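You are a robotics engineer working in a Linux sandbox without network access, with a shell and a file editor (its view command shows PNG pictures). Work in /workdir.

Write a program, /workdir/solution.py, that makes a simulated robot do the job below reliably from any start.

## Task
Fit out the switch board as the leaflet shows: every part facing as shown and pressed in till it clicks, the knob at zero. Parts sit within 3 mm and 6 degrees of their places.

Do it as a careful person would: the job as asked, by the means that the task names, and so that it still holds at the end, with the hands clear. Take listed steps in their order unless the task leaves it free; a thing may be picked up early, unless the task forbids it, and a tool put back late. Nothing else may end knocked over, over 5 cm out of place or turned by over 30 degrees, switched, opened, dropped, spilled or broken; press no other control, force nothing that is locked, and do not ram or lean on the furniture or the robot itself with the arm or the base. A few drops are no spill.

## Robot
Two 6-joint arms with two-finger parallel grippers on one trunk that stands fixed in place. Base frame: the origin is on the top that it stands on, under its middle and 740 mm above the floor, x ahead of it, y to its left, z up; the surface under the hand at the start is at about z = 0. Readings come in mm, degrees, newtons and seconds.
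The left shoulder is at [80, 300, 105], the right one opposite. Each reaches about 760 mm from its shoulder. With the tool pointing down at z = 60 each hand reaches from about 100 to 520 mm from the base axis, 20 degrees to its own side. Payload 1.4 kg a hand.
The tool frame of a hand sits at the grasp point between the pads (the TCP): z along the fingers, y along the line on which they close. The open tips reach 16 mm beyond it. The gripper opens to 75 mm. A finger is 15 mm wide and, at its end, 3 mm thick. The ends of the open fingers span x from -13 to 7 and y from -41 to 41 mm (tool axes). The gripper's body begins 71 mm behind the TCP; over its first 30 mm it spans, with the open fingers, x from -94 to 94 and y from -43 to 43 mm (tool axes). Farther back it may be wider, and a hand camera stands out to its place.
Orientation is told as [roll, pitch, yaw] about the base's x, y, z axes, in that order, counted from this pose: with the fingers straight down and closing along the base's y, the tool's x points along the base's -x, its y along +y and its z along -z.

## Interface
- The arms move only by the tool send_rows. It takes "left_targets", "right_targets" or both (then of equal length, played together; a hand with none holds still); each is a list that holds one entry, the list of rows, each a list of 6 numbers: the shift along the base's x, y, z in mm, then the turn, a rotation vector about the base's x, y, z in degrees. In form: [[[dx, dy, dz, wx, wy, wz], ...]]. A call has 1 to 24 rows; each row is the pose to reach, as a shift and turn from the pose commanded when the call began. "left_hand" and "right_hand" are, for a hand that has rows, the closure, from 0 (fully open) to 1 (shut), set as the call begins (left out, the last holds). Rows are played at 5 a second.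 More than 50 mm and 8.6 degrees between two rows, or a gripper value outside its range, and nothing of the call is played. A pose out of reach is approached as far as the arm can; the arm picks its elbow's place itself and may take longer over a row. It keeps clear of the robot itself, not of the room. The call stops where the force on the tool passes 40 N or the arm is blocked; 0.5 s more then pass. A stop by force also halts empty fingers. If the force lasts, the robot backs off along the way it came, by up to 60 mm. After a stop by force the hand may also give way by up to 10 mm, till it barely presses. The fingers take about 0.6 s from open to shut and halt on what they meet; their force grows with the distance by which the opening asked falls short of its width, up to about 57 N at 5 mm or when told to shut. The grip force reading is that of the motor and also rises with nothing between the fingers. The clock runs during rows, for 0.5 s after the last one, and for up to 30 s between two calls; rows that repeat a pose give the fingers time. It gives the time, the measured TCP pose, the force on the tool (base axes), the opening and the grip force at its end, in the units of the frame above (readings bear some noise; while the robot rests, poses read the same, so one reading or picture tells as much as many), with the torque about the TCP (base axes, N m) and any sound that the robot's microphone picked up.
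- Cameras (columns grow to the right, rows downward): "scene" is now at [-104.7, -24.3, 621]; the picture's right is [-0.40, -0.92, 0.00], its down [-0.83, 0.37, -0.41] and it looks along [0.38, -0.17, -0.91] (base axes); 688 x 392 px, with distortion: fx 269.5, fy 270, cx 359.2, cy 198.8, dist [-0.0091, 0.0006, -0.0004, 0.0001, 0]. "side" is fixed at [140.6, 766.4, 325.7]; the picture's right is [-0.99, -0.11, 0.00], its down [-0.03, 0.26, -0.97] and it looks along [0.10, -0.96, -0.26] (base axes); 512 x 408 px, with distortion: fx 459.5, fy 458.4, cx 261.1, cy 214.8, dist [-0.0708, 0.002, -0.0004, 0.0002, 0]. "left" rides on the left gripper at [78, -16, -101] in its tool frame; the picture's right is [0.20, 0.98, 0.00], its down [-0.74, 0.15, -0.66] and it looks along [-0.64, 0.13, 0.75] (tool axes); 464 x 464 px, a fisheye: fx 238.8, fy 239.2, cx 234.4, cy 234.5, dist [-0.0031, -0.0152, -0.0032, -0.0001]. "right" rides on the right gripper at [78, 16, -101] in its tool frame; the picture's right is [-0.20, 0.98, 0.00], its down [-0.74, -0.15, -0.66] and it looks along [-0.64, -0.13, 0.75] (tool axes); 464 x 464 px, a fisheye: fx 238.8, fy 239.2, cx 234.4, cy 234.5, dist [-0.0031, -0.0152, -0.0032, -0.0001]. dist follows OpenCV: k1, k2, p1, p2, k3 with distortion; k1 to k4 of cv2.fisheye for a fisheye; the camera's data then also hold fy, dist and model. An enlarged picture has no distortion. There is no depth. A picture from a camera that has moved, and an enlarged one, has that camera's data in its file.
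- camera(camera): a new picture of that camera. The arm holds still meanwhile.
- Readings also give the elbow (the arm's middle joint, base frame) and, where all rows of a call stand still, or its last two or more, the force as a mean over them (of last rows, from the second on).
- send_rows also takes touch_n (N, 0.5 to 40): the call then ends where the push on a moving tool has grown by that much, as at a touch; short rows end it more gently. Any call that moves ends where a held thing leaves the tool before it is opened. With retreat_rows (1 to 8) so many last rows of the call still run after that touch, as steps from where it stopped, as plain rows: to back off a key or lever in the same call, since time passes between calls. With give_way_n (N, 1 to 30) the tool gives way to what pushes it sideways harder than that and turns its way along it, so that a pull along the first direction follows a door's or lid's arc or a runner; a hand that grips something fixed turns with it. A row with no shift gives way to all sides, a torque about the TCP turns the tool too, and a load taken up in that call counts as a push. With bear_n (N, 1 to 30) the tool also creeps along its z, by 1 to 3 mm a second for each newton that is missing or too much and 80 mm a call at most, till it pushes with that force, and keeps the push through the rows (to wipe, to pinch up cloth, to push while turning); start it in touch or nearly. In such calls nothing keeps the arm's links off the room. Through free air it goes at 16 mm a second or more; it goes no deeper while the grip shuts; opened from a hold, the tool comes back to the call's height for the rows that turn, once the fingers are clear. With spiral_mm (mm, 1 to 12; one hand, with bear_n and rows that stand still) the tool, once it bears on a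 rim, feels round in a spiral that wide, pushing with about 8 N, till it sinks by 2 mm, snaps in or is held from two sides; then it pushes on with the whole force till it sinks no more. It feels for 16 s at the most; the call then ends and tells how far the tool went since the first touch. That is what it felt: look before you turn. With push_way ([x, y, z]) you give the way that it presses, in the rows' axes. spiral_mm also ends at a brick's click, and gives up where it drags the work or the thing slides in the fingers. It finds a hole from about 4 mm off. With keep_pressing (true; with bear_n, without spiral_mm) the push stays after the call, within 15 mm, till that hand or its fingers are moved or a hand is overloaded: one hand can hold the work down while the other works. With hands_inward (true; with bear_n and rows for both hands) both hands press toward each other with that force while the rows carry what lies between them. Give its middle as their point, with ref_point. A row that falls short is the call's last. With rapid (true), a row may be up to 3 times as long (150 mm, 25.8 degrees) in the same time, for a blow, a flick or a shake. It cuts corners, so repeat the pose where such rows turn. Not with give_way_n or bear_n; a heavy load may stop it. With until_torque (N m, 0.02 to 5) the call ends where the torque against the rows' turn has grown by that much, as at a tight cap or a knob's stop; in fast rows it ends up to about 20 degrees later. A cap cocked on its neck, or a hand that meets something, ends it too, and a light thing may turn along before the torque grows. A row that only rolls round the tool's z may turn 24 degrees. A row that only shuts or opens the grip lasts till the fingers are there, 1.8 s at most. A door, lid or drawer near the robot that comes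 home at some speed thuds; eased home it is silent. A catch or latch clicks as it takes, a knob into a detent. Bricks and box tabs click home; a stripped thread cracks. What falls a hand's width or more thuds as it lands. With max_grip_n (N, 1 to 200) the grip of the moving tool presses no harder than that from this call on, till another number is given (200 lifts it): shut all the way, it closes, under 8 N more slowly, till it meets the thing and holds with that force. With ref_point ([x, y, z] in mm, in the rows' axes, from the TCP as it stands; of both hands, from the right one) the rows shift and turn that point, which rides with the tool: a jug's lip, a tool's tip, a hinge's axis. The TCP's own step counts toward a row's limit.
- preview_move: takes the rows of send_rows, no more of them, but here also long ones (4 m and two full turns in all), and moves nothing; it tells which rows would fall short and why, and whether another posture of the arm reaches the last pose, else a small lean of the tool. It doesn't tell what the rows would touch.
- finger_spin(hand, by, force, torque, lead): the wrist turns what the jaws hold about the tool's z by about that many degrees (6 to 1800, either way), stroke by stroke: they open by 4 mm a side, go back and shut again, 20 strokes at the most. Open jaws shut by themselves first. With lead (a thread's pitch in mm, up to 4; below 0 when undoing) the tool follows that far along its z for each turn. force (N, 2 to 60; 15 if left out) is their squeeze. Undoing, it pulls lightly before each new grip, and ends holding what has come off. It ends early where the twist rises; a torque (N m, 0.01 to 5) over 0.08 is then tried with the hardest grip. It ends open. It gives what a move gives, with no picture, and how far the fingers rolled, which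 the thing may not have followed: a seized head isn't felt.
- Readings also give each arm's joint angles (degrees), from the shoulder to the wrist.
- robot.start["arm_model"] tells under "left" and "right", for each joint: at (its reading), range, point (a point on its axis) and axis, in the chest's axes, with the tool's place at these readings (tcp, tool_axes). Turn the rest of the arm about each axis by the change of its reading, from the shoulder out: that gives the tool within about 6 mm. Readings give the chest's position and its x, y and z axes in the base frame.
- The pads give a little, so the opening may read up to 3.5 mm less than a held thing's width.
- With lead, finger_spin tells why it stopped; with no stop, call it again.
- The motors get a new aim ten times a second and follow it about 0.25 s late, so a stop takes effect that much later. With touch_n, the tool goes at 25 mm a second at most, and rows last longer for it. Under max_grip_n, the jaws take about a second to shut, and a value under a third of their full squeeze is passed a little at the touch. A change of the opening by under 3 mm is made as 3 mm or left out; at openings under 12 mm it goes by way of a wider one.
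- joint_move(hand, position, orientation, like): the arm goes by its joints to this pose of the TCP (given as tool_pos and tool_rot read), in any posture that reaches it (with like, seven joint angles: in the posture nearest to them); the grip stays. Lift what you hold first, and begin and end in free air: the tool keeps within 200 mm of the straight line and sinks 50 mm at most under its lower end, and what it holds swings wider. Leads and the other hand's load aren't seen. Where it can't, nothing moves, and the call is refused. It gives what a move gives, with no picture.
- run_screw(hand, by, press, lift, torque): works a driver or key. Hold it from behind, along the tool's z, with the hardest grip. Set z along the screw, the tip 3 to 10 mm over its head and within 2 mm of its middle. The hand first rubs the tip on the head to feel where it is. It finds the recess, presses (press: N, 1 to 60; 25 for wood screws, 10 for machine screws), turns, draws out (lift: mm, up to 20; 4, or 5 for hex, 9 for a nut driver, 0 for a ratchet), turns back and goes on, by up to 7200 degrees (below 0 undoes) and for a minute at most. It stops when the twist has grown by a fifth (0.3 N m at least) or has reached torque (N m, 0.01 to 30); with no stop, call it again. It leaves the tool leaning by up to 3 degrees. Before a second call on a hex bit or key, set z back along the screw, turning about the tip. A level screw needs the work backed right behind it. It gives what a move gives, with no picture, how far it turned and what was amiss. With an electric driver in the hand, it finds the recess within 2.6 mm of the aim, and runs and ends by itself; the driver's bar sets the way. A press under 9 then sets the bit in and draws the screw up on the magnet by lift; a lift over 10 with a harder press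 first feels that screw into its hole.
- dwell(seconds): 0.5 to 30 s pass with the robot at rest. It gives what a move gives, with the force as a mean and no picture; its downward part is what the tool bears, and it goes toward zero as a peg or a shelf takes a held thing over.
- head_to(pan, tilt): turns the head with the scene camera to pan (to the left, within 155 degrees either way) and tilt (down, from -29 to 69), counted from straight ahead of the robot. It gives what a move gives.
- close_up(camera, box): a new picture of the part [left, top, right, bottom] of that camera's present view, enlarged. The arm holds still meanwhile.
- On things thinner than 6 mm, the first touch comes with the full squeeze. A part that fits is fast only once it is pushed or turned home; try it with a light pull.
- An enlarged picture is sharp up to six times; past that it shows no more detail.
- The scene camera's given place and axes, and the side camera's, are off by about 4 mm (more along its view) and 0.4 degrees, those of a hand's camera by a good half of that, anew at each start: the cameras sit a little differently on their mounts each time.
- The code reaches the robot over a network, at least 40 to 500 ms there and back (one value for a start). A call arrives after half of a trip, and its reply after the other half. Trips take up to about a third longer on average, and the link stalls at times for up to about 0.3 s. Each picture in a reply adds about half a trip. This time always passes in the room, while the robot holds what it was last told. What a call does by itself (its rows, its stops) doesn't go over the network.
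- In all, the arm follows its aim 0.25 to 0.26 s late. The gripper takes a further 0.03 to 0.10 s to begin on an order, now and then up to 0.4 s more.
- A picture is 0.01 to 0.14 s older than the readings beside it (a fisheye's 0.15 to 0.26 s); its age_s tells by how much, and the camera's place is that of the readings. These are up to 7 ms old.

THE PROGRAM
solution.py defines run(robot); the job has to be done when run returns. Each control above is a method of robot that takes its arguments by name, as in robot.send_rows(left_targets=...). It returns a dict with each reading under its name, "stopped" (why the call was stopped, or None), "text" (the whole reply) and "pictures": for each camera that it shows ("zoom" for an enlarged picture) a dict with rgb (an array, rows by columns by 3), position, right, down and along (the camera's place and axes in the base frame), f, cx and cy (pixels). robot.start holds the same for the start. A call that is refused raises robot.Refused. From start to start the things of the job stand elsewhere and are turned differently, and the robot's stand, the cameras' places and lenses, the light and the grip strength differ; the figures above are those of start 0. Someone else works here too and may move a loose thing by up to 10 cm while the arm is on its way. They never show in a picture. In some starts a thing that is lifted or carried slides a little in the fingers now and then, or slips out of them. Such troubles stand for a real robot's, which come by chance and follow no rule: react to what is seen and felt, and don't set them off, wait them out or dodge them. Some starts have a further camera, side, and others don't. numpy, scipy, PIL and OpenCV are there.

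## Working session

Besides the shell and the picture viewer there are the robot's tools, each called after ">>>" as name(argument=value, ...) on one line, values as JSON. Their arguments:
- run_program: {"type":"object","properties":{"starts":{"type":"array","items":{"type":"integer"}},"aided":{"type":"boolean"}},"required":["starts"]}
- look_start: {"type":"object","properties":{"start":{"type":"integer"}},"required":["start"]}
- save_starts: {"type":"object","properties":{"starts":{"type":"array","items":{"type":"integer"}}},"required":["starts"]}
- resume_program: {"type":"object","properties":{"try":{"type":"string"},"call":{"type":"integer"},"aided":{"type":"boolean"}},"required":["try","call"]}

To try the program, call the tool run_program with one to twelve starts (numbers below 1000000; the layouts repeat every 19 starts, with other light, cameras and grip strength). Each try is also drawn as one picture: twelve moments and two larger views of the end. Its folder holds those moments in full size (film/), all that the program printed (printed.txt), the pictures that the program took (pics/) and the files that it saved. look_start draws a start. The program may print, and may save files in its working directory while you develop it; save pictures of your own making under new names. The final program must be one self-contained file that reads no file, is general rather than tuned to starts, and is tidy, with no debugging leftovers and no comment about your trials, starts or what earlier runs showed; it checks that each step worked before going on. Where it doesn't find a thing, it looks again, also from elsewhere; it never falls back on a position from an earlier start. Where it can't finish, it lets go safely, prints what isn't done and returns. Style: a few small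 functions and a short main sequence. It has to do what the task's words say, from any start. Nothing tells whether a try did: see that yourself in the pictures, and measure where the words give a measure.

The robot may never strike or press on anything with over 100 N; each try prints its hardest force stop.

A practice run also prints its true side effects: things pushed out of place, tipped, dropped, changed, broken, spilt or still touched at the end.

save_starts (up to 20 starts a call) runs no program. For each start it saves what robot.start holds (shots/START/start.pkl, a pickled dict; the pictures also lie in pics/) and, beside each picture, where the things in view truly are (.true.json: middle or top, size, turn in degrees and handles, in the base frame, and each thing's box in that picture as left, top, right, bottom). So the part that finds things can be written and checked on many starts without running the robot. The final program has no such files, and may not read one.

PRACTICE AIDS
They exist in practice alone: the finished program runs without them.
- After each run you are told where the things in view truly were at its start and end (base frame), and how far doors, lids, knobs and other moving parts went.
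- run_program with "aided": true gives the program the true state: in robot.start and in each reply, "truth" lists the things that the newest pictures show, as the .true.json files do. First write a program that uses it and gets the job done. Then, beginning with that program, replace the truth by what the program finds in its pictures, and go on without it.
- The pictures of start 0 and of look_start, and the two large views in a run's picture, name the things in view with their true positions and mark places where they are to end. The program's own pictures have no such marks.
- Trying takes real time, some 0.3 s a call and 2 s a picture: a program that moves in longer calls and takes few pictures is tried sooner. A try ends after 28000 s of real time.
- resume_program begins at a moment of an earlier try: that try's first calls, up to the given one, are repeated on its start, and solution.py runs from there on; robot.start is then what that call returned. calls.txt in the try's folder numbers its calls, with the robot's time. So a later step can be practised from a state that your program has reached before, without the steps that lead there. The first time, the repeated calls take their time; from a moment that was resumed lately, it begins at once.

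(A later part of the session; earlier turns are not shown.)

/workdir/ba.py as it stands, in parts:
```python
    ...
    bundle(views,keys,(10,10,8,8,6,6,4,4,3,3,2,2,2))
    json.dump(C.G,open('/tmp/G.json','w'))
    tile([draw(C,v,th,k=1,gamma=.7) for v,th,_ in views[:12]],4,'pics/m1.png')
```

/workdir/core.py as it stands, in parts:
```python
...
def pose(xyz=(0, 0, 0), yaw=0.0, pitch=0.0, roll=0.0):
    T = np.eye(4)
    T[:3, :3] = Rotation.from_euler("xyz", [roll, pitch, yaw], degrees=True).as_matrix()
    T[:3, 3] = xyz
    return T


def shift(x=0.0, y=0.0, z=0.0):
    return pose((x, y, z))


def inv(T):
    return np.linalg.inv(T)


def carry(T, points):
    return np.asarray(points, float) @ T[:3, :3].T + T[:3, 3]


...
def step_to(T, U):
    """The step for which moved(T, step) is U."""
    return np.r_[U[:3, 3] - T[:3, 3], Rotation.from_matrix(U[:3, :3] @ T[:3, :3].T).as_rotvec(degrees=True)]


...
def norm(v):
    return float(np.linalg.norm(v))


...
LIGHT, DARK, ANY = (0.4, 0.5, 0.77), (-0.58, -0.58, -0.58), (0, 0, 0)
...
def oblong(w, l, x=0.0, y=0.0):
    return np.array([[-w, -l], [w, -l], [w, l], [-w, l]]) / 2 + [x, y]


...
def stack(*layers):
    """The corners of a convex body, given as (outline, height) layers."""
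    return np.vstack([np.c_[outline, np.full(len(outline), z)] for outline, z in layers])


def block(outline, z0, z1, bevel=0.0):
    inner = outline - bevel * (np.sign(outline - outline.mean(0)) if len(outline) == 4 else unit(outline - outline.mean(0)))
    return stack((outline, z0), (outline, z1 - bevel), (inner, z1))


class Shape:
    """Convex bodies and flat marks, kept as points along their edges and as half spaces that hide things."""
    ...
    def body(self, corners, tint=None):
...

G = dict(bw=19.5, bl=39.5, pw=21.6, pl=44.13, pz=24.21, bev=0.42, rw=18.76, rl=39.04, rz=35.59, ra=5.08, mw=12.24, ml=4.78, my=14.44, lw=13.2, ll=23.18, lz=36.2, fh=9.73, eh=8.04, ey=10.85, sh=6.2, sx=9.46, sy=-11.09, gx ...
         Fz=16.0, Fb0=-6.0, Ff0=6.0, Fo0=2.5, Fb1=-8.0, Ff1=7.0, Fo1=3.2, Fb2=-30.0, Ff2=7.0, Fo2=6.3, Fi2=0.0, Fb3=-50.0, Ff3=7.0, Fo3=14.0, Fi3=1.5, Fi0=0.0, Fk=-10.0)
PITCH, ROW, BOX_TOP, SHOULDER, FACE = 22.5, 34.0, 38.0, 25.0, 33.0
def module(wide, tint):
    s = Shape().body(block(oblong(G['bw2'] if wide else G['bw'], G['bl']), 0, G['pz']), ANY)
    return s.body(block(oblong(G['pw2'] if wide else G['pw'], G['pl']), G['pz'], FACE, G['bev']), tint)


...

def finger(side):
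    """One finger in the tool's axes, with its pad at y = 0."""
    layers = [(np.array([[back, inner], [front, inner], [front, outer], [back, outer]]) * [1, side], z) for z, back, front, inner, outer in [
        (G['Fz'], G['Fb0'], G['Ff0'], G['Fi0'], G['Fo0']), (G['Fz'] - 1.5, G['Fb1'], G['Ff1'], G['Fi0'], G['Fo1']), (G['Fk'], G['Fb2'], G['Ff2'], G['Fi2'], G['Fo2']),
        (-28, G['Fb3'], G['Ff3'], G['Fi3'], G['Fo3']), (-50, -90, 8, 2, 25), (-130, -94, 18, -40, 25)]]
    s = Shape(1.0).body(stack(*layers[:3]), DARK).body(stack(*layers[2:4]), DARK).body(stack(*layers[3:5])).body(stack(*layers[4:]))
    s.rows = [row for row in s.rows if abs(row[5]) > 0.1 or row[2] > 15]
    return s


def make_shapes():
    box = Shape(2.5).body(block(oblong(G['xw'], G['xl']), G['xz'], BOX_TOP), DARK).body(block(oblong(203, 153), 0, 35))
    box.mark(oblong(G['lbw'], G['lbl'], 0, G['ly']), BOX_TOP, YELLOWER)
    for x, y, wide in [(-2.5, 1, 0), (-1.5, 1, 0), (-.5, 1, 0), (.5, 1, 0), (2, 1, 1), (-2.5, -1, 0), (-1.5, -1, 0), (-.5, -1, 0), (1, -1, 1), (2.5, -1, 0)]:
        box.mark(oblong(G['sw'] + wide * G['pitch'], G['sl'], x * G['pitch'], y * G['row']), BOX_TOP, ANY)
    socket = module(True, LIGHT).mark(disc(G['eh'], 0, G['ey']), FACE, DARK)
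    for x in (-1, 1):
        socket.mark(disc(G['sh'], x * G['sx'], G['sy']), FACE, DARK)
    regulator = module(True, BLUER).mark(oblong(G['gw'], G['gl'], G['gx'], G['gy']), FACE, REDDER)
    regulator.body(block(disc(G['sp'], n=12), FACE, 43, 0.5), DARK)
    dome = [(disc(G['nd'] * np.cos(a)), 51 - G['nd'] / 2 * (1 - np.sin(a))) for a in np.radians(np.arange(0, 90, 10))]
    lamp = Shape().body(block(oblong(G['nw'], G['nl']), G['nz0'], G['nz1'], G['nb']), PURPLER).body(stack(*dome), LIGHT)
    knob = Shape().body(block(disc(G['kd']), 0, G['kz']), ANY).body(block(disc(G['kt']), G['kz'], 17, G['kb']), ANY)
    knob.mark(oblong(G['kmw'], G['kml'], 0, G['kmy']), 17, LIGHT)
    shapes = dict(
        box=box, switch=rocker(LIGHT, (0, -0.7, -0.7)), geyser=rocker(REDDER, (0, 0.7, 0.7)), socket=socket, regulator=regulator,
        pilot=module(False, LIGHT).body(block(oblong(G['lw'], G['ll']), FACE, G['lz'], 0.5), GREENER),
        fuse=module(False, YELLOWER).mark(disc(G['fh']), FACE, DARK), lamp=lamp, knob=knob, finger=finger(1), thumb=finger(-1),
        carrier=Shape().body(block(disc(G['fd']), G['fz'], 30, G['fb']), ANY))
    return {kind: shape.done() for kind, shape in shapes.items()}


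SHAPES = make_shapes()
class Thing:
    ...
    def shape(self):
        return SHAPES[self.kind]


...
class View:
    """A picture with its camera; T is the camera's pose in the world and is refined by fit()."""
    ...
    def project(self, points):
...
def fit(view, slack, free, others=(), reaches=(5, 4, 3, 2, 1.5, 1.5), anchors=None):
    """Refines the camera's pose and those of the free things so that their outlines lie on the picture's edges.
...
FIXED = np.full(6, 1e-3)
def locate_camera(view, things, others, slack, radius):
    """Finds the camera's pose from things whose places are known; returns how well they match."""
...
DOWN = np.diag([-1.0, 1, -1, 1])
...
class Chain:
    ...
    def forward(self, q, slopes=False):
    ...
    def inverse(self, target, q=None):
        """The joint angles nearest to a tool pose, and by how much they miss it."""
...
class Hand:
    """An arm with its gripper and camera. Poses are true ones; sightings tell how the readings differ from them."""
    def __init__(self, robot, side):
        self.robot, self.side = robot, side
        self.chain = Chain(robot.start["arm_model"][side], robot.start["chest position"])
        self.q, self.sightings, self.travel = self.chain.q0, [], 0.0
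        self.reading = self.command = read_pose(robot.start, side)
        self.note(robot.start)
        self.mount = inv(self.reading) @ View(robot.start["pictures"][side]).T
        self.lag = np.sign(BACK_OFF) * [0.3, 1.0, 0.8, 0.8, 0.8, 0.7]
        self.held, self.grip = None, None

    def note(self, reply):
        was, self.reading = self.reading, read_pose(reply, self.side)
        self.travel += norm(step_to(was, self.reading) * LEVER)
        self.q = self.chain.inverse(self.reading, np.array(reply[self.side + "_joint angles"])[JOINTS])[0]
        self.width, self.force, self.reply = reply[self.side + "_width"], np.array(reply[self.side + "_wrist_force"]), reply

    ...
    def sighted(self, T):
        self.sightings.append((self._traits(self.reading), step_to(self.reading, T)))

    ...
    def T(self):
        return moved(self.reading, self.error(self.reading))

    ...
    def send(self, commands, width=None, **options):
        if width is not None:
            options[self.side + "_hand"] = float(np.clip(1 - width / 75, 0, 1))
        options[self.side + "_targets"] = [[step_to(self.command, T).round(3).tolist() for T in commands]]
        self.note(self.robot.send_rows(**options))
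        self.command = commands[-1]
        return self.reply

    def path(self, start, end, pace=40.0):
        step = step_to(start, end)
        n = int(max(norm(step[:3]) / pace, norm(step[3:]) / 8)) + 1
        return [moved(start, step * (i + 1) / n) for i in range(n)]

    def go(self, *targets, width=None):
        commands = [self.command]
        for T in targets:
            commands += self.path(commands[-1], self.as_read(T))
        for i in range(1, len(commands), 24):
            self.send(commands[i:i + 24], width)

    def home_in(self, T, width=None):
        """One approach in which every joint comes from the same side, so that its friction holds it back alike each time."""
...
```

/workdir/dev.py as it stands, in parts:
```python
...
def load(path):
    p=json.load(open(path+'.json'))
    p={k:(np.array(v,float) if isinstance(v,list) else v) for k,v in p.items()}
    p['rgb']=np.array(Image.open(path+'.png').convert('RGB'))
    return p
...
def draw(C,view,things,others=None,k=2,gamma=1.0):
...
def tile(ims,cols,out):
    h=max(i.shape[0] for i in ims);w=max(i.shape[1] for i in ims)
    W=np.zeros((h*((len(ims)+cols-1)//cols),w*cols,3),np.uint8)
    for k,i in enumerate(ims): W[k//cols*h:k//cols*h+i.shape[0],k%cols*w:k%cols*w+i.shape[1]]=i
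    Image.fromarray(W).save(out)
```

```bash
cd /workdir && python3 - <<'EOF'
import json,re
G=json.load(open('/tmp/G.json'))
s=open('src/20_models.py').read()
a=s.index("def finger(side):"); b=s.index("def make_shapes():")
s=s[:a]+'''def finger(side):
    """One finger in the tool's axes, with its pad at y = 0."""
    layers = [(np.array([[back, inner], [front, inner], [front, outer], [back, outer]]) * [1, side], z) for z, back, front, inner, outer in [
        (16, -4, 5.7, 0.3, 2.7), (14.5, -7.7, 5.9, 0.3, 3.3), (-11, -29.4, 5.8, 1, 7.9), (-28, -45.5, 6.1, 2.4, 14.6), (-52, -95, 8, 2, 25), (-130, -95, 16, -40, 25)]]
    s = Shape(1.0).body(stack(*layers[:3]), DARK).body(stack(*layers[2:4]), DARK).body(stack(*layers[3:5])).body(stack(*layers[4:]))
    s.rows = [row for row in s.rows if abs(row[5]) > 0.1 or row[2] > 15]
    return s


'''+s[b:]
s=re.sub(r",\n         Fz=.*\)",")",s)
s=s.replace("s = Shape().body(block(oblong(G['bw2'] if wide else G['bw'], G['bl']), 0, G['pz']), ANY)",
 "w, l, c = G['bw2'] if wide else G['bw'], G['bl'], G['bc']\n    s = Shape().body(stack((oblong(w - 2 * c, l - 2 * c), 0), (oblong(w, l), G['bh']), (oblong(w, l), G['pz'])), ANY)").replace("G = dict(","G = dict(bc=1.5, bh=1.5, ")
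open('src/20_models.py','w').write(s)
s=open('src/50_hand.py').read()
s=s.replace('''        self.mount = inv(self.reading) @ View(robot.start["pictures"][side]).T
''','''        view = View(robot.start["pictures"][side])
        self.nominal = view.T = inv(self.reading) @ view.T
        fingers, slack = self.fingers(np.eye(4)), np.array([2, 2, 2, 0.2, 0.2, 0.2])
        locate_camera(view, fingers, fingers, slack, 10)
        fit(view, slack, {t: FIXED for t in fingers}, anchors={view: self.nominal})
        self.mount = view.T
''').replace('''    def note(self''','''    def fingers(self, T):
        return [Thing("finger", T @ shift(y=self.width / 2)), Thing("thumb", T @ shift(y=-self.width / 2))]

    def note(self''')
open('src/50_hand.py','w').write(s)
EOF
cat > exp/common.py <<'EOF'
KIND={'surface box':'box','switch module':'switch','fan regulator module':'regulator','socket module':'socket','fuse module':'fuse','pilot lamp module':'pilot','geyser switch module':'geyser','cover plate':'cover','regulator knob':'knob','fuse carrier':'carrier','night lamp':'lamp'}
import pickle
np.set_printoptions(precision=2,suppress=True,linewidth=190)
def true_things(reply):
    return [Thing(KIND[o['name']],pose(o['centre'][:2]+[o['foot_top_z'][0]],o['yaw'])) for o in reply['truth'] if KIND.get(o['name']) in SHAPES]
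EOF
cat > exp/e3.py <<'EOF'
def run(robot):
    th=true_things(robot.start); box=[t for t in th if t.kind=='box'][0]
    L,R=Hand(robot,'left'),Hand(robot,'right'); shots=[]; h=L
    print(step_to(L.nominal,L.mount),step_to(R.nominal,R.mount))
    SL=np.array([8,8,8,4,4,4.])
    def look(target=None):
        p=robot.camera(camera=h.side)['pictures'][h.side]; v=View(p); v.T=h.T@h.mount; T0=h.T
        oth=th+h.fingers(T0)+([Thing(h.held.kind,T0@h.grip)] if h.held else [])
        m=locate_camera(v,th,oth,SL,20); 
        T1=v.T@inv(h.mount); oth=th+h.fingers(T1)+([Thing(h.held.kind,T1@h.grip)] if h.held else [])
        fit(v,SL,{t:FIXED for t in th},oth)
        h.sighted(v.T@inv(h.mount)); print('look',round(m,2),step_to(T0,v.T@inv(h.mount)),'target',target and round(target.match,2))
        shots.append(('look',p,v.T,[(t.kind,t.T) for t in oth]))
    def zoom(P,half=70):
        v=View(robot.start['pictures'][h.side]); T0=v.T; v.T=h.T@h.mount
        u,w=v.project(np.array(P,float))
        p=robot.close_up(camera=h.side,box=[u-half,w-half,u+half,w+half])['pictures']['zoom']; z=View(p); z.T=h.T@h.mount@inv(h.reading@h.nominal)@z.T
        return z
    def inhand(r=25):
        z=zoom(carry(h.T@h.grip,[0,0,20]),75); m=Thing(h.held.kind,h.T@h.grip); T0=z.T.copy(); f=h.fingers(h.T)
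        locate_camera(z,[m],[m]+f,np.array([3,3,3,4,4,4.]),r); m.T=T0@inv(z.T)@m.T; z.T=T0
        fit(z,FIXED,{m:np.array([3,3,3,4,4,4.])},f,(6,4,3,2,2,1.5))
        print('inhand',round(m.match,2),step_to(h.T@h.grip,m.T)); h.grip=inv(h.T)@m.T
        shots.append(('inhand',z.data,z.T,[(t.kind,t.T) for t in th+f+[m]]))
    def home(T,tol,n=4):
        for i in range(n):
            e=h.home_in(T); print('  home',e)
            if norm(e[:2])<tol: break
    sw=[t for t in th if t.kind=='switch'][::-1]
    try:
      for k,(t,(x,y)) in enumerate(zip(sw,[(-2.5,1),(-1.5,1)])):
        grip=inv(pose((0,0,38),0,-10)@DOWN)
        G_=t.T@inv(grip)
        h.go(shift(0,0,70)@h.T,shift(0,0,60)@G_,width=62) if h.T[2,3]<90 else h.go(shift(0,0,60)@G_,width=62)
        look(t); home(shift(0,0,32)@G_,3); look(t)
        if t.match<.4: print('moved'); continue
        home(shift(0,0,30)@G_,2)
        h.send(h.path(h.command,shift(0,0,-30)@h.command,8)); print('down',step_to(h.T,G_)); look(t)
        r=h.send([h.command]*5,width=0); print(r['text'])
        th.remove(t); h.held,h.grip=t,inv(h.T)@t.T
        h.go(shift(0,0,70)@G_); inhand()
        place=box.T@shift(x*PITCH,y*ROW,BOX_TOP)
        h.go(shift(0,0,40)@place@inv(h.grip)); look()
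        home(shift(0,0,22)@place@inv(h.grip),3); look(); inhand(6)
        h.send(h.path(h.command,shift(0,0,-18)@h.command,6)); look(); print('over',step_to(h.T@h.grip,place)); inhand(6)
        r=h.send([h.command]*3,bear_n=12,spiral_mm=5,push_way=[0,0,-1]); print(r['text']); look(); inhand(10); print('after',step_to(h.T@h.grip,place))
        print('cmd-read',step_to(h.reading,h.command))
        print(robot.preview_move(left_targets=[[[0,0,10,0,0,0]]])['text'])
        r=h.send([h.command]*4,width=56); t.T=h.T@h.grip; h.held=None; th.append(t)
        r=h.send(h.path(h.command,shift(0,0,45)@h.command,10)); print(r['text']); print('cmd-read',step_to(h.reading,h.command))
        print(robot.preview_move(left_targets=[[[0,0,0,0,0,0],[600,0,0,0,0,0]]])['text'])
        r=robot.joint_move(hand='left',position=r['left_tool_pos'],orientation=r['left_tool_rot']); print(r['text']); h.command=h.reading; h.note(r);  print('cmd-read',step_to(h.reading,h.command))
        h.send([h.command]*4,width=0); look(t)
        home(t.T@shift(0,0,38+16+12)@pose((0,0,0),0,-10)@DOWN,2); look(t)
        r=h.send([h.command]*15,bear_n=28,push_way=[0,0,-1]); print(r['text']); print('tip',carry(h.T,[0,0,16])); look(t)
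        h.command=h.reading; r=h.send(h.path(h.command,shift(0,0,45)@h.command,10)); print(r['text']); print('cmd-read',step_to(h.reading,h.command))
        r=robot.joint_move(hand='left',position=r['left_tool_pos'],orientation=r['left_tool_rot']); h.command=h.reading; h.note(r)
        t.T=place@shift(0,0,-24.2); look(t)
    finally:
        pickle.dump(shots,open('shots.pkl','wb'))
EOF
cat > build.sh <<'EOF'
#!/bin/bash
# usage: build.sh [extra files]
cd /workdir; cat src/*.py > core.py; cat core.py "$@" > solution.py; python3 -m py_compile solution.py
EOF
./build.sh exp/common.py exp/e3.py
```

```text
(no output)
```

>>> run_program(starts=[26], aided=true)

```text
start 26: the program ran to its end; ended at 142 s after 77 calls; force stops 0; side effects: none; picture: runs/011_start26/film.png
truly, at the start (base frame, mm): surface box middle [340.0, -20.0, 19.0], turned -90.0 degrees; switch module middle [440.0, 333.0, 23.0], turned -90.0 degrees; switch module middle [440.0, 289.0, 23.0], turned -90.0 degrees; switch module middle [440.0, 245.0, 23.0], turned -90.0 degrees; switch module middle [440.0, 201.0, 23.0], turned -90.0 degrees; switch module middle [440.0, 157.0, 23.0], turned -90.0 degrees; fan regulator module middle [360.0, 201.0, 26.0], turned -90.0 degrees; socket module middle [360.0, 325.0, 21.0], turned -90.0 degrees; fuse module middle [280.0, 291.0, 21.0], turned -90.0 degrees; pilot lamp module middle [280.0, 335.0, 22.0], turned -90.0 degrees; geyser switch module middle [360.0, 263.0, 23.0], turned -90.0 degrees; cover plate middle [347.0, -334.0, 28.0], turned -91.0 degrees; regulator knob middle [465.0, -335.0, 13.0], turned -91.0 degrees; fuse carrier middle [280.0, 245.0, 21.0], turned -90.0 degrees; night lamp middle [280.0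, 175.0, 32.0], turned -90.0 degrees; module tray middle [360.0, 245.0, 11.0], turned -90.0 degrees
truly, at the end (base frame, mm): surface box middle [341.0, -13.0, 19.0], turned -89.0 degrees; switch module middle [440.0, 333.0, 23.0], turned -90.0 degrees; switch module middle [440.0, 289.0, 23.0], turned -90.0 degrees; switch module middle [440.0, 245.0, 23.0], turned -90.0 degrees; switch module middle [374.0, -52.0, 43.0], turned 91.0 degrees; switch module middle [374.0, 35.0, 49.0], turned -65.0 degrees; fan regulator module middle [360.0, 201.0, 26.0], turned -90.0 degrees; socket module middle [360.0, 325.0, 21.0], turned -90.0 degrees; fuse module middle [280.0, 291.0, 21.0], turned -90.0 degrees; pilot lamp module middle [280.0, 335.0, 22.0], turned -90.0 degrees; geyser switch module middle [360.0, 263.0, 23.0], turned -90.0 degrees; cover plate middle [347.0, -334.0, 28.0], turned -91.0 degrees; regulator knob middle [465.0, -335.0, 13.0], turned -91.0 degrees; fuse carrier middle [280.0, 245.0, 21.0], turned -90.0 degrees; night lamp middle [280.0, 175.0, 32.0], turned -90.0 degrees; cover plate tray middle [367.0, -334.0, 12.0], turned -91.0 degrees
[175.1, 186.1, 327.1]
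right_tool_pos: [398.3, -292.6, 121.3]
right_tool_rot: [0.7, 1.0, -0.2]
right_wrist_force: [0.7, 0.8, 0.5]
right_wrist_torque: [0.0, 0.0, 0.01]
right_width: 75.0
right_gripper_force: 0.0
right_joint angles: [0.7, 25.7, 0.0, 73.9, 81.3, 89.3, 0.9]
right_elbow: [195.0, -298.1, 343.0]
chest position: [0.2, 0.1, 104.8]
chest axes: [[1.0, 0.0, 0.0], [0.0, 1.0, 0.0], [0.0, 0.0, 1.0]]
head pan, tilt: [1.0, 60.9]
cmd-read [ 1.6  -1.2   0.4  -0.49 -0.49  0.03]
look 0.54 [-0.38  0.04 -1.8   0.17  0.05  0.05] target 0.15
  home [-1.9  -2.25  2.77 -0.74 -0.34 -0.19]
  home [-0.72  1.46 -1.3   0.16  0.11  0.11]
look 0.55 [ 0.39  1.6   2.77 -0.23 -0.63  0.32] target 0.14
t: 138.0
left_tool_pos: [378.3, -7.3, 62.0]
left_tool_rot: [5.4, -13.7, -89.0]
left_wrist_force: [0.6, -1.1, 4.8]
left_mean force: [2.98, -2.54, 4.82]
left_wrist_torque: [0.07, 0.1, -0.06]
left_width: 0.0
left_gripper_force: 26.8
left_joint angles: [45.8, 33.3, 0.0, 75.1, 57.8, 84.7, -41.9]
left_elbow: [175.0, 182.1, 325.8]
right_tool_pos: [398.3, -292.6, 121.4]
right_tool_rot: [0.7, 1.0, -0.2]
right_wrist_force: [0.9, -0.3, 0.0]
right_mean force: [0.12, -0.1, -0.27]
right_wrist_torque: [-0.02, 0.02, -0.03]
right_width: 75.0
right_gripper_force: 0.1
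right_joint angles: [0.7, 25.7, 0.0, 73.9, 81.3, 89.3, 0.9]
right_elbow: [195.0, -298.1, 343.0]
left joints allow a turn about the tool's z of: [70.0, -160.0]
chest position: [0.2, 0.1, 104.8]
chest axes: [[1.0, 0.0, 0.0001], [0.0, 1.0, 0.0], [-0.0001, 0.0, 1.0]]
head pan, tilt: [1.0, 60.9]
tip [382.78   3.2   44.22]
look 0.5 [-0.49 -7.92 -3.88  0.29  0.46 -1.14] target 0.07
t: 140.7
left_tool_pos: [376.9, -5.6, 93.7]
left_tool_rot: [5.1, -13.3, -89.0]
left_wrist_force: [-5.3, 5.3, -2.9]
left_wrist_torque: [-0.12, -0.04, -0.05]
left_width: 0.0
left_gripper_force: 26.6
left_joint angles: [45.8, 33.1, 0.0, 68.1, 65.5, 84.7, -42.0]
left_elbow: [175.0, 182.1, 325.8]
right_tool_pos: [398.3, -292.6, 121.4]
right_tool_rot: [0.7, 1.0, -0.2]
right_wrist_force: [-0.1, -0.2, -0.5]
right_wrist_torque: [-0.02, 0.03, 0.01]
right_width: 75.0
right_gripper_force: 0.2
right_joint angles: [0.7, 25.7, 0.0, 73.9, 81.3, 89.3, 0.9]
right_elbow: [195.0, -298.1, 343.0]
left joints allow a turn about the tool's z of: [70.0, -160.0]
chest position: [0.2, 0.1, 104.8]
chest axes: [[1.0, 0.0, 0.0], [0.0, 1.0, 0.0], [0.0, 0.0, 1.0]]
head pan, tilt: [1.0, 60.9]
cmd-read [ 1.4  -1.7  13.3  -0.39 -0.3   0.07]
look 0.59 [ 0.4  -2.68 -0.31 -0.15  0.18 -0.36] target 0.14
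```

```bash
cd /workdir && grep -v -E "^(right_|chest|head pan|left_elbow)" runs/011_start26/printed.txt | head -120; cat runs/011_start26/calls.txt | head -45 | tr '\n' ';'
```

```text
[-0.87 -0.38  3.46  0.01  0.02  0.05] [-0.12  1.54  3.4  -0.07  0.11 -0.02]
look 0.47 [-3.17  6.33  4.26  1.7  -4.24  0.31] target 0.58
  home [ 0.15 -2.4  -1.98  0.05  0.26  0.01]
look 0.46 [ 1.82  0.41  2.54 -1.26 -1.58 -0.74] target 0.48
  home [-0.31  2.87  0.33  0.02  0.07 -0.31]
  home [-0.99 -0.61  0.18  0.09 -0.08  0.39]
down [ 0.01 -0.33 -0.87 -0.04 -0.26  0.3 ]
look 0.41 [ 2.95  0.69  1.67 -1.53 -0.3   0.27] target 0.43
t: 17.1
left_tool_pos: [445.5, 148.8, 44.3]
left_tool_rot: [-2.4, -11.6, -89.2]
left_wrist_force: [0.2, 1.7, 4.1]
left_mean force: [0.55, 0.63, 4.01]
left_wrist_torque: [-0.07, 0.18, -0.06]
left_width: 44.1
left_gripper_force: 55.6
left_joint angles: [22.3, 34.9, 0.0, 76.1, 66.7, 78.4, -66.9]
left joints allow a turn about the tool's z of: [50.0, -190.0]
inhand 0.64 [ 7.69 -1.06  1.1  -2.36 -7.1   1.4 ]
look 0.78 [ 7.44  0.68 -0.37  1.18  4.41 -0.43] target None
  home [-10.13 -21.15   4.28   0.02   1.48  -0.35]
  home [ 8.55 -6.35  8.28 -1.24 -1.67  0.  ]
  home [ 2.9  -0.35  1.68 -0.43 -0.61 -0.2 ]
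look 0.77 [ 0.09  4.19 -0.38  0.72  1.2   0.07] target None
inhand 0.65 [-0.74  1.19  0.36  1.15  1.7  -1.51]
look 0.67 [-0.45  0.43  0.13  0.21  0.4  -0.05] target None
over [ 6.03 -6.96 -2.77 -2.57 -3.45  1.09]
inhand 0.65 [ 1.48 -1.75 -0.47 -1.87 -2.38  2.07]
t: 49.7
left_tool_pos: [370.2, 26.7, 79.0]
left_tool_rot: [-5.8, -11.2, -89.1]
left_wrist_force: [-4.4, 4.5, 10.5]
left_mean force: [-1.36, 0.21, 9.89]
left_wrist_torque: [0.17, 0.01, -0.05]
left_width: 43.9
left_gripper_force: 55.8
left_joint angles: [40.9, 36.5, 0.0, 65.7, 74.6, 77.7, -48.4]
left joints allow a turn about the tool's z of: [70.0, -170.0]
the left tool went since the first touch: [2.2, -0.4, -0.3]
look 0.7 [ 0.3   0.86  2.01  0.03 -0.03  0.1 ] target None
inhand 0.65 [ 0.47 -0.04  0.05  0.3  -0.12  0.11]
after [ 1.41 -4.6  -1.75 -0.96 -0.16 -1.46]
cmd-read [-10.52 -19.3   -7.09   1.25   1.93  -0.39]
every row is in reach
t: 54.6
left_tool_pos: [378.3, 20.6, 93.0]
left_tool_rot: [-5.1, -11.3, -89.1]
left_wrist_force: [-7.3, 7.1, -3.4]
left_wrist_torque: [-0.03, -0.04, 0.02]
left_width: 55.9
left_gripper_force: 0.0
left_joint angles: [41.0, 39.0, 0.0, 58.5, 78.7, 78.2, -48.2]
left joints allow a turn about the tool's z of: [70.0, -170.0]
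cmd-read [-18.62 -13.2   23.91   1.34   2.62  -0.52]
left hand would fall short: row 2 (row 2: joint 4 at its end (1 is at the shoulder); short by 566.0 mm and 0.0 degrees; no clear posture reaches the last pose from here)
t: 55.7
left_tool_pos: [378.3, 21.8, 93.5]
left_tool_rot: [-5.3, -11.1, -88.9]
left_wrist_force: [3.6, -2.0, 2.1]
left_wrist_torque: [0.01, 0.09, -0.01]
left_width: 55.9
left_gripper_force: 0.2
left_joint angles: [40.9, 39.0, 0.0, 58.3, 79.1, 78.2, -48.2]
cmd-read [ 0.   -1.2  -0.5  -0.2  -0.2  -0.16]
look 0.66 [-0.5  -0.31 -1.68  0.22 -0.07  0.1 ] target 0.14
  home [ 7.96 21.81 -1.29  0.09 -1.31  0.4 ]
  home [ -7.31   6.   -12.46   1.58   1.74  -0.07]
  home [-0.48  2.51  0.96  0.06  0.41  0.16]
  home [-2.96 -1.58 -1.43 -0.01 -0.05 -0.13]
look 0.6 [ 1.04 -0.01 -2.39  0.13  1.23 -0.18] target 0.04
t: 72.7
left_tool_pos: [376.7, 22.5, 75.4]
left_tool_rot: [3.0, -14.2, -88.0]
left_wrist_force: [-1.6, 2.7, 25.6]
left_mean force: [0.46, -0.14, 16.67]
left_wrist_torque: [-0.03, 0.24, -0.09]
left_width: 0.0
left_gripper_force: 43.1
left_joint angles: [42.2, 29.2, 0.0, 78.2, 60.5, 82.0, -44.6]
left joints allow a turn about the tool's z of: [70.0, -170.0]
tip [380.65  32.31  57.  ]
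look 0.62 [ 0.7   1.2   1.8   0.44  0.59 -0.03] target 0.05
t: 75.3
left_tool_pos: [377.5, 22.9, 78.3]
left_tool_rot: [2.2, -13.3, -87.8]
left_wrist_force: [-4.6, 5.6, 5.8]
left_wrist_torque: [-0.08, 0.03, -0.03]
left_width: 0.0
left_gripper_force: 43.5
left_joint angles: [42.2, 30.5, 0.0, 75.4, 63.1, 82.1, -44.7]
left joints allow a turn about the tool's z of: [70.0, -170.0]
cmd-read [-0.8  -0.4  42.1  -0.87 -0.81 -0.01]
look 0.62 [-0.81 -0.88 -3.59  0.19  0.3  -0.14] target 0.16
look 0.6 [ 3.69 -2.89  2.09 -0.7   3.81  0.11] target 0.65
  home [ 2.55  1.22  2.42 -0.14 -0.62  0.22]
look 0.59 [ 0.79  0.62 -2.08  0.55  2.08 -0.73] target 0.63
  home [ 1.11  0.7  -0.3   0.24  0.44 -0.22]
down [-0.12 -0.24 -2.63  0.4   0.87 -0.23]
look 0.6 [-0.93 -1.98 -2.27  0.31  0.75  0.07] target 0.64
t: 90.9
left_tool_pos: [440.9, 192.0, 44.4]
left_tool_rot: [3.9, -11.7, -89.9]
left_wrist_force: [1.4, 0.2, 5.1]
left_mean force: [0.74, 0.31, 4.55]
left_wrist_torque: [-0.09, 0.16, -0.09]
left_width: 43.5
left_gripper_force: 55.6
left_joint angles: [17.6, 25.2, 0.0, 91.1, 56.4, 80.1, -71.2]
left joints allow a turn about the tool's z of: [40.0, -200.0]
inhand 0.58 [-6.13  2.11  0.77 -0.81  1.59 -0.05]
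look 0.65 [-1.   -1.39 -0.78 -0.26  0.61 -0.28] target None
  home [ 1.42  2.18 -3.31  0.57  0.17  0.26]
look 0.64 [ 0.75  1.39 -0.02  0.16 -0.08  0.3 ] target None
inhand 0.36 [ 1.82 -3.22 -2.18  0.32 -0.74 -0.62]
look 0.64 [-0.78 -0.95  0.15  0.07  0.03 -0.07] target None
over [ -2.06   5.42 -21.82   0.63   1.66   0.56]
inhand 0.37 [ 2.69  0.28  0.84  0.16 -1.48  1.5 ]
t: 119.0
left_tool_pos: [378.9, -3.9, 103.4]
left_tool_rot: [5.0, -14.4, -89.2]
1 3.2 s send_rows;2 3.4 s camera;3 6.4 s send_rows;4 6.6 s camera;5 10.2 s send_rows;6 12.5 s send_rows;7 14.0 s send_rows;8 14.1 s camera;9 17.1 s send_rows;10 18.6 s send_rows;11 18.8 s close_up;12 20.5 s send_rows;13 20.7 s camera;14 23.7 s send_rows;15 26.0 s send_rows;16 28.3 s send_rows;17 28.5 s camera;18 29.5 s close_up;19 31.2 s send_rows;20 31.4 s camera;21 32.2 s close_up;22 49.7 s send_rows;23 49.9 s camera;24 50.9 s close_up;25 51.2 s preview_move;26 52.9 s send_rows;27 54.6 s send_rows;28 54.8 s preview_move;29 55.7 s joint_move;30 57.6 s send_rows;31 57.8 s camera;32 61.0 s send_rows;33 63.4 s send_rows;34 65.7 s send_rows;35 68.0 s send_rows;36 68.2 s camera;37 72.7 s send_rows;38 72.9 s camera;39 75.3 s send_rows;40 76.2 s joint_move;41 76.4 s camera;42 79.4 s send_rows;43 79.6 s camera;44 82.7 s send_rows;45 82.9 s camera;
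```

View /workdir/runs/011_start26/film.png

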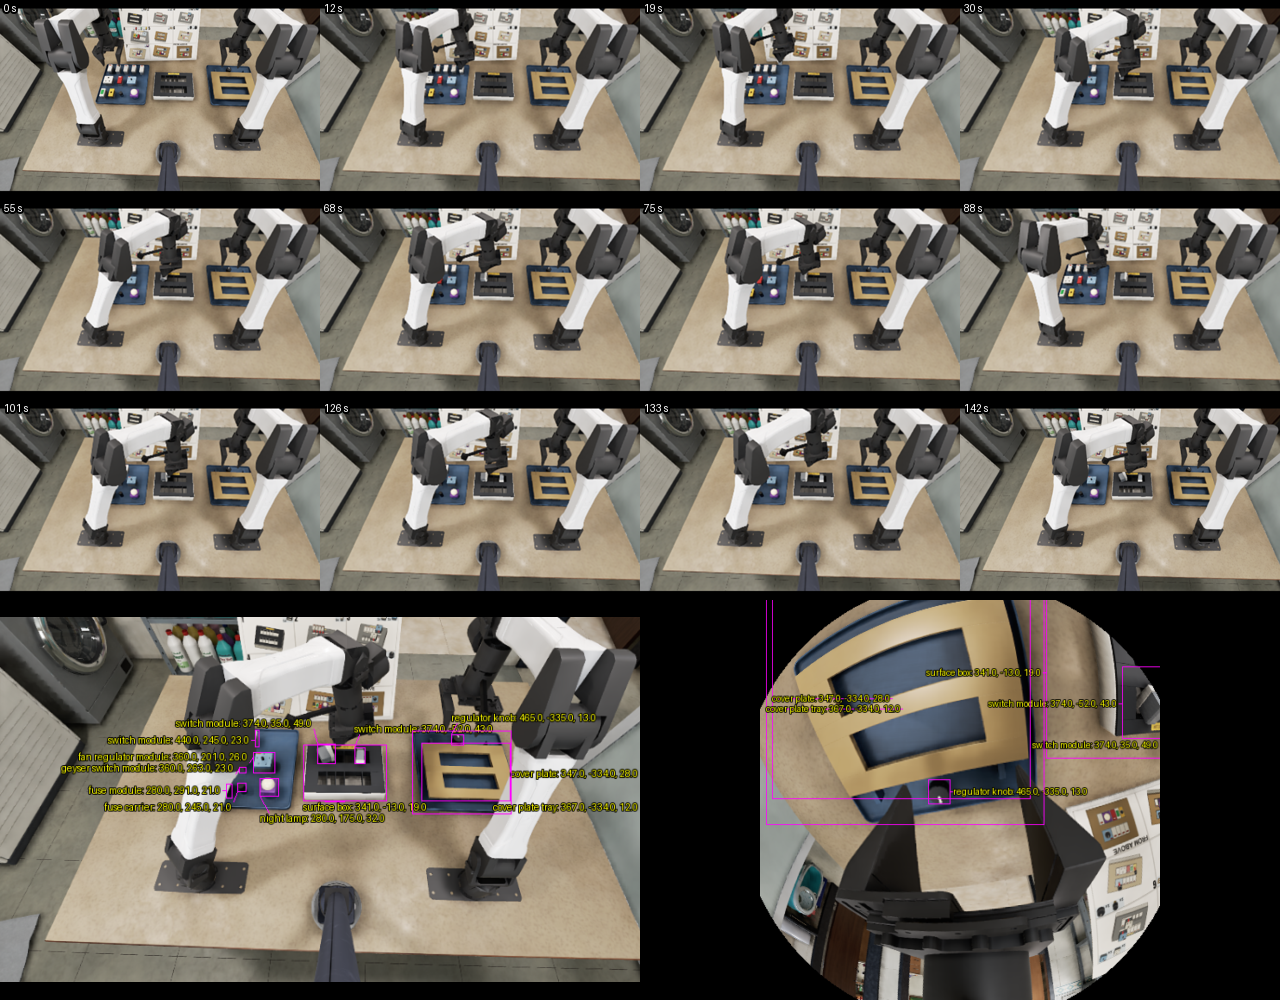

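```bash
cd /workdir && cat > show.py <<'EOF'
import sys; sys.path.insert(0,'/workdir')
from dev import *
import core as C, pickle
S=pickle.load(open(sys.argv[1]+'/shots.pkl','rb'))
idx=eval(sys.argv[2]) if len(sys.argv)>2 else range(len(S))
k=float(sys.argv[3]) if len(sys.argv)>3 else 1
ims=[]
for i in idx:
    if i>=len(S): break
    tag,p,T,th=S[i][:4]; v=C.View(p); v.T=T; th=[C.Thing(a,b) for a,b in th]
    im=draw(C,v,th,k=k,gamma=.7); cv2.putText(im,f'{i} {tag}',(3,14),0,.5,(255,255,0)); ims.append(im)
tile(ims,max(1,int(1900//ims[0].shape[1])),'pics/m1.png')
EOF
python3 show.py runs/011_start26 "range(12)"
```

```text
(no output)
```

View /workdir/pics/m1.png

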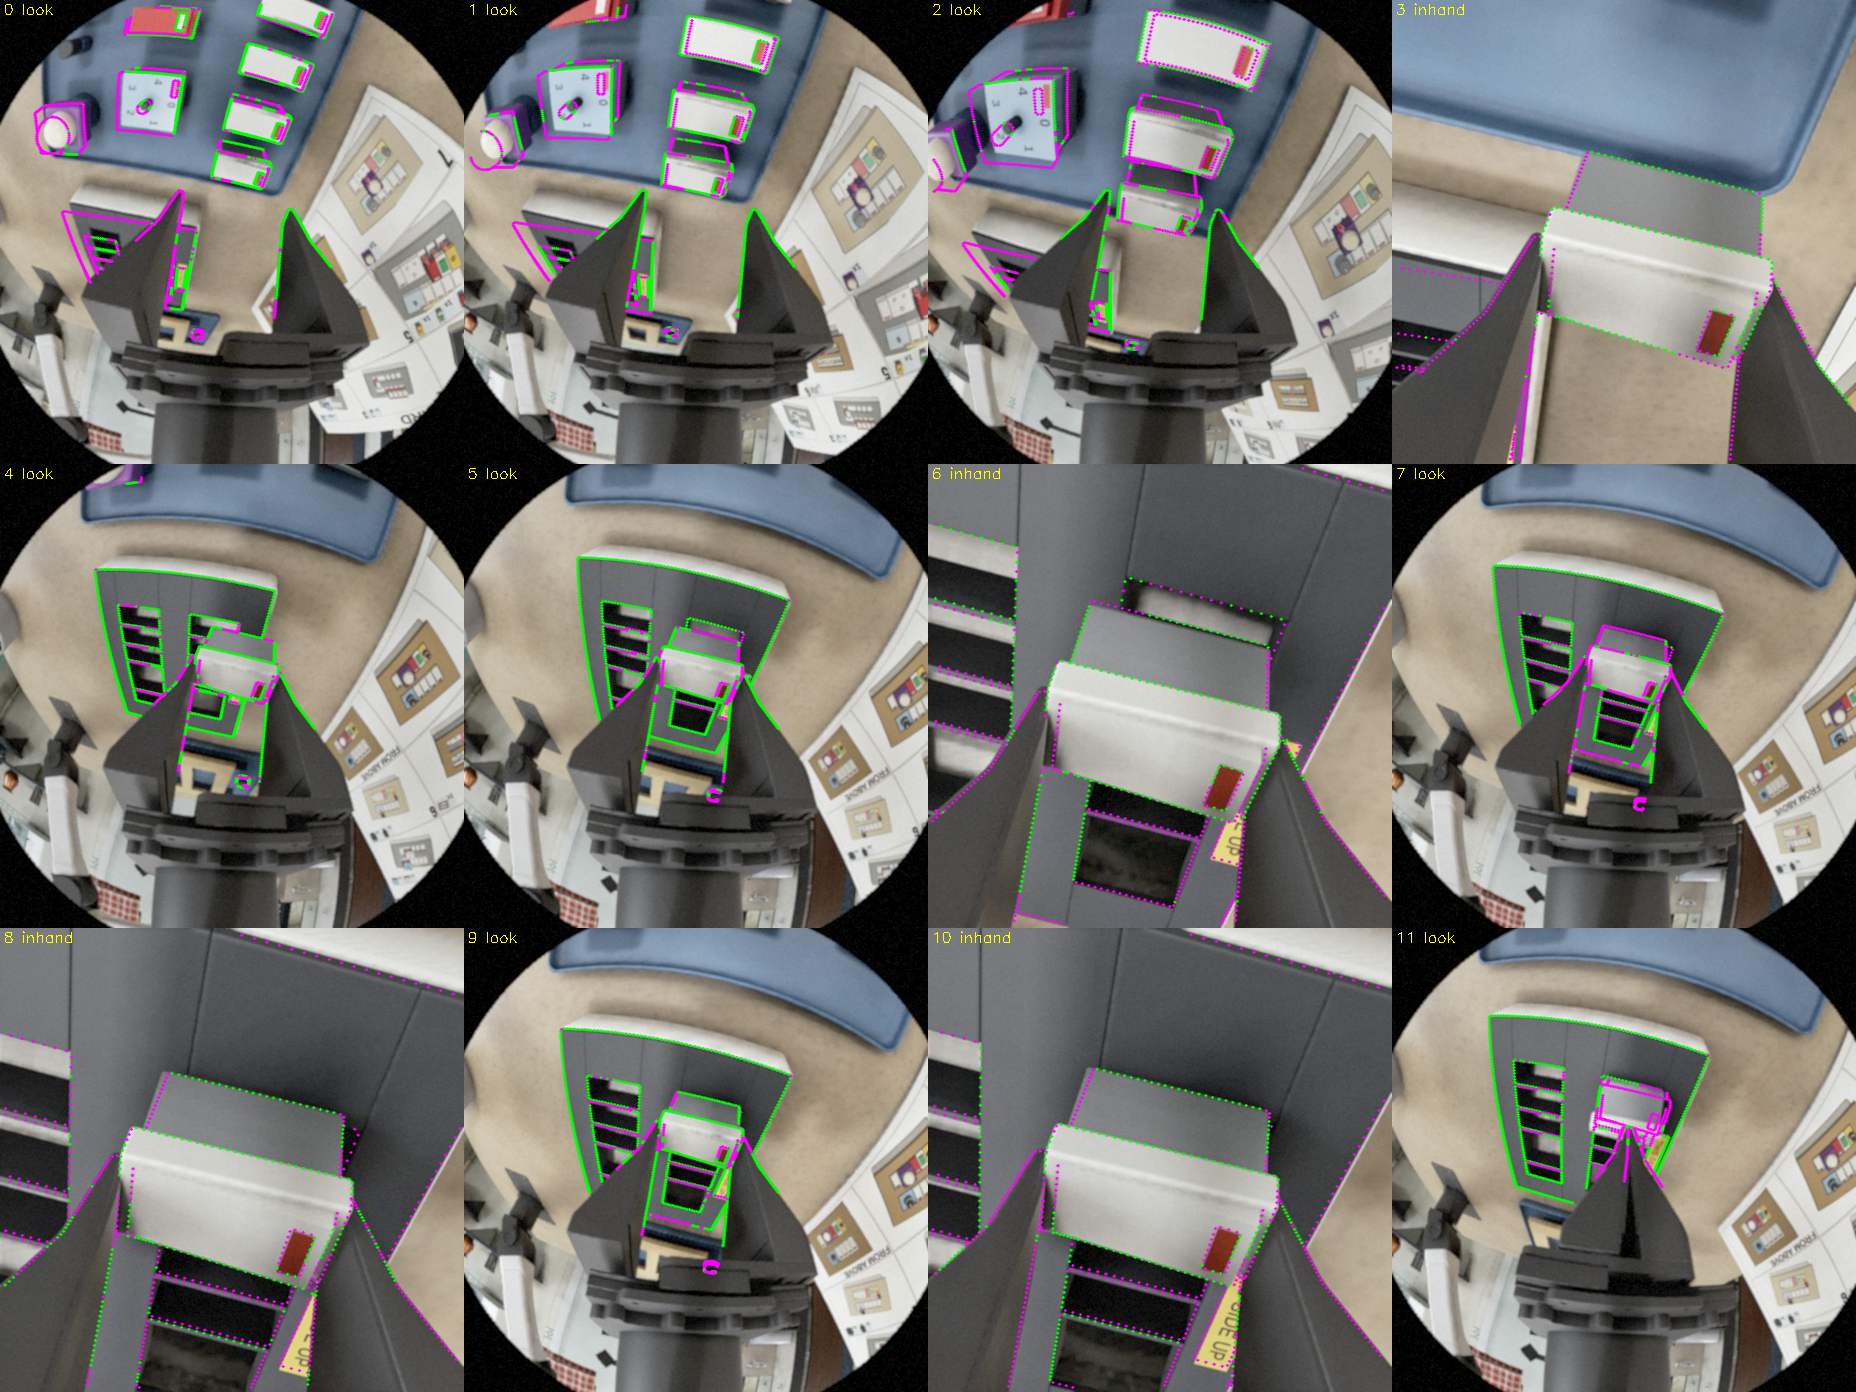

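```bash
cd /workdir && head -c 5000 runs/006_start26/printed.txt; echo ......; head -c 5000 runs/007_start26/printed.txt; echo .....; head -c 3500 runs/008_start7/printed.txt; ls runs/006_start26 runs/007_start26
```

```text
Traceback (most recent call last):
  File "solution.py", line 404, in run
    goto(tool(p,yaw,tilt)); r=robot.camera(camera='left'); views.append((read_pose(r,h),r['pictures']['left']))
                                                                         ~~~~~~~~~^^^^^
  File "solution.py", line 381, in read_pose
    roll, pitch, yaw = reply[side + "_tool_rot"]
                       ~~~~~^^^^^^^^^^^^^^^^^^^^
KeyError: 'left_tool_rot'
......
.....
look 0.61 [ 2.24  9.15  0.34  0.7   0.2  -0.76]
home [-0.03 -0.55 -0.04  0.25  0.03 -0.23] [ 0.53  1.1   0.73 -0.72  1.03  0.68]
home [-2.11 -0.72  0.56 -0.05 -0.07 -0.03] [ 0.77  0.63  1.13 -0.74  1.02  0.89]
home [ 2.07  0.74  0.45 -0.25 -0.17  0.37] [ 0.41  0.83  0.78 -0.83  0.84  0.91]
home [-0.36 -0.87 -0.34  0.15  0.03 -0.34] [ 0.66  0.84  0.86 -0.85  0.97  0.82]
home [ 0.27  0.51 -0.35  0.05  0.33 -0.05] [ 0.52  1.16  0.58 -0.55  0.9   0.64]
home [ 0.52  2.04  0.84 -0.15  0.03  0.36] [ 0.05  1.15  0.38 -0.36  0.74  0.53]
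look 0.6 [-0.33  1.14  0.8  -0.11  0.03  0.22]
dither [ 0.11 -0.53  2.43 -0.34 -0.4  -0.23] [-0.02 -0.45 -0.07  0.04 -0.21 -0.23]
dither [0.01 0.27 0.23 0.05 0.1  0.05] [-0.04  0.09 -0.15  0.18  0.02  0.01]
dither [ 0.81 -0.33  0.43  0.05 -0.1   0.16] [ 0.05  0.14 -0.24  0.02  0.1   0.21]
dither [-0.79  0.77 -1.27  0.05  0.1   0.05] [-0.08 -0.09  0.39 -0.19  0.01 -0.03]
look 0.79 [ 0.31  4.57 -0.84  1.37 -0.09 -0.12]
home [-1.69 -3.12 -2.9  -0.01 -0.06 -0.04] [ 0.52  1.26  0.9  -1.16  0.95  0.94]
home [ 0.42  0.38  0.64 -0.09  0.11  0.06] [ 0.39  1.28  0.73 -1.    0.79  0.93]
home [-0.57  0.79 -0.94  0.2  -0.14 -0.09] [ 0.46  1.08  1.2  -1.2   1.    0.81]
home [ 0.28 -0.69  2.13 -0.49 -0.05  0.06] [ 0.38  0.87  1.17 -1.37  0.71  0.92]
home [ 0.57  0.42 -1.43  0.22  0.12  0.06] [ 0.32  1.11  1.06 -1.26  0.78  0.89]
home [-2.13 -0.4   0.2   0.22  0.11 -0.24] [ 0.57  1.08  1.   -0.93  0.85  0.87]
look 0.8 [ 0.08  1.77 -0.59  0.08  0.02 -0.09]
dither [ 0.51 -1.99  7.31 -0.87 -0.5  -0.21] [ 0.02 -0.42 -0.76  0.24 -0.31 -0.08]
dither [-0.19  0.01  1.81 -0.27 -0.06 -0.15] [-0.05 -0.23 -0.    0.03 -0.21 -0.14]
dither [ 0.41 -0.19 -1.79  0.23  0.1   0.05] [ 0.02  0.32 -0.14  0.05  0.11  0.03]
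dither [ 0.61  1.11 -4.79  0.33  0.28  0.25] [-0.13  0.22  0.65 -0.47  0.08  0.1 ]
look 0.58 [ 0.51 -1.02 -0.72 -0.02 -0.19 -0.45]
[ 0.91 -0.66  3.1  -0.08 -0.4  -0.17]
[ 1.16  2.33 -1.17  0.11  0.28  0.36]
look 0.5 [ 0.09  0.4   0.72 -0.11 -0.11  0.43]
[-1.83 -1.07  0.4  -0.06 -0.13  0.01]
[-0.28 -8.36 -9.77 -2.33 -0.07 -0.06]
look 0.44 [ 0.57  1.24  1.12  0.89 -0.05 -0.2 ]
0.0 38.8
runs/006_start26:
calls.txt
film
film.png
pics
printed.txt
solution.py

runs/007_start26:
calls.txt
film
film.png
log.pkl
pics
printed.txt
solution.py
```

```bash
cd /workdir && cat > exp/e4.py <<'EOF'
def run(robot):
    h=Hand(robot,'left'); log=[]
    h.go(pose((370,120,110),-90,-15)@DOWN)
    q0=h.chain.inverse(h.command,h.q)[0]
    def send(qs,tag,**o):
        r=h.send([h.chain.forward(q) for q in qs],**o); log.append((tag,r['t'],qs[-1].copy(),h.q.copy(),h.force.copy(),np.array(r['left_wrist_torque']),r.get('left_mean force')))
    A=np.array([.5,1,-1,1,1,1])
    for s in list(np.arange(0,3.01,.1))+list(np.arange(3,-3.01,-.1)): send([q0+A*s],'ramp')
    for i in range(5): send([q0-A*3]*10,'dwell')
    for n,dist in ((2,4),(5,4),(10,4),(20,4),(20,3)):
        for i in range(6):
            send([q0-A*dist]*2,'back'); send([q0-A*dist*(1-k/n) for k in range(1,n+1)],f'app{n}_{dist}')
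    pickle.dump((log,h.chain.__dict__),open('log.pkl','wb'))
EOF
./build.sh exp/common.py exp/e4.py
```

```text
(no output)
```

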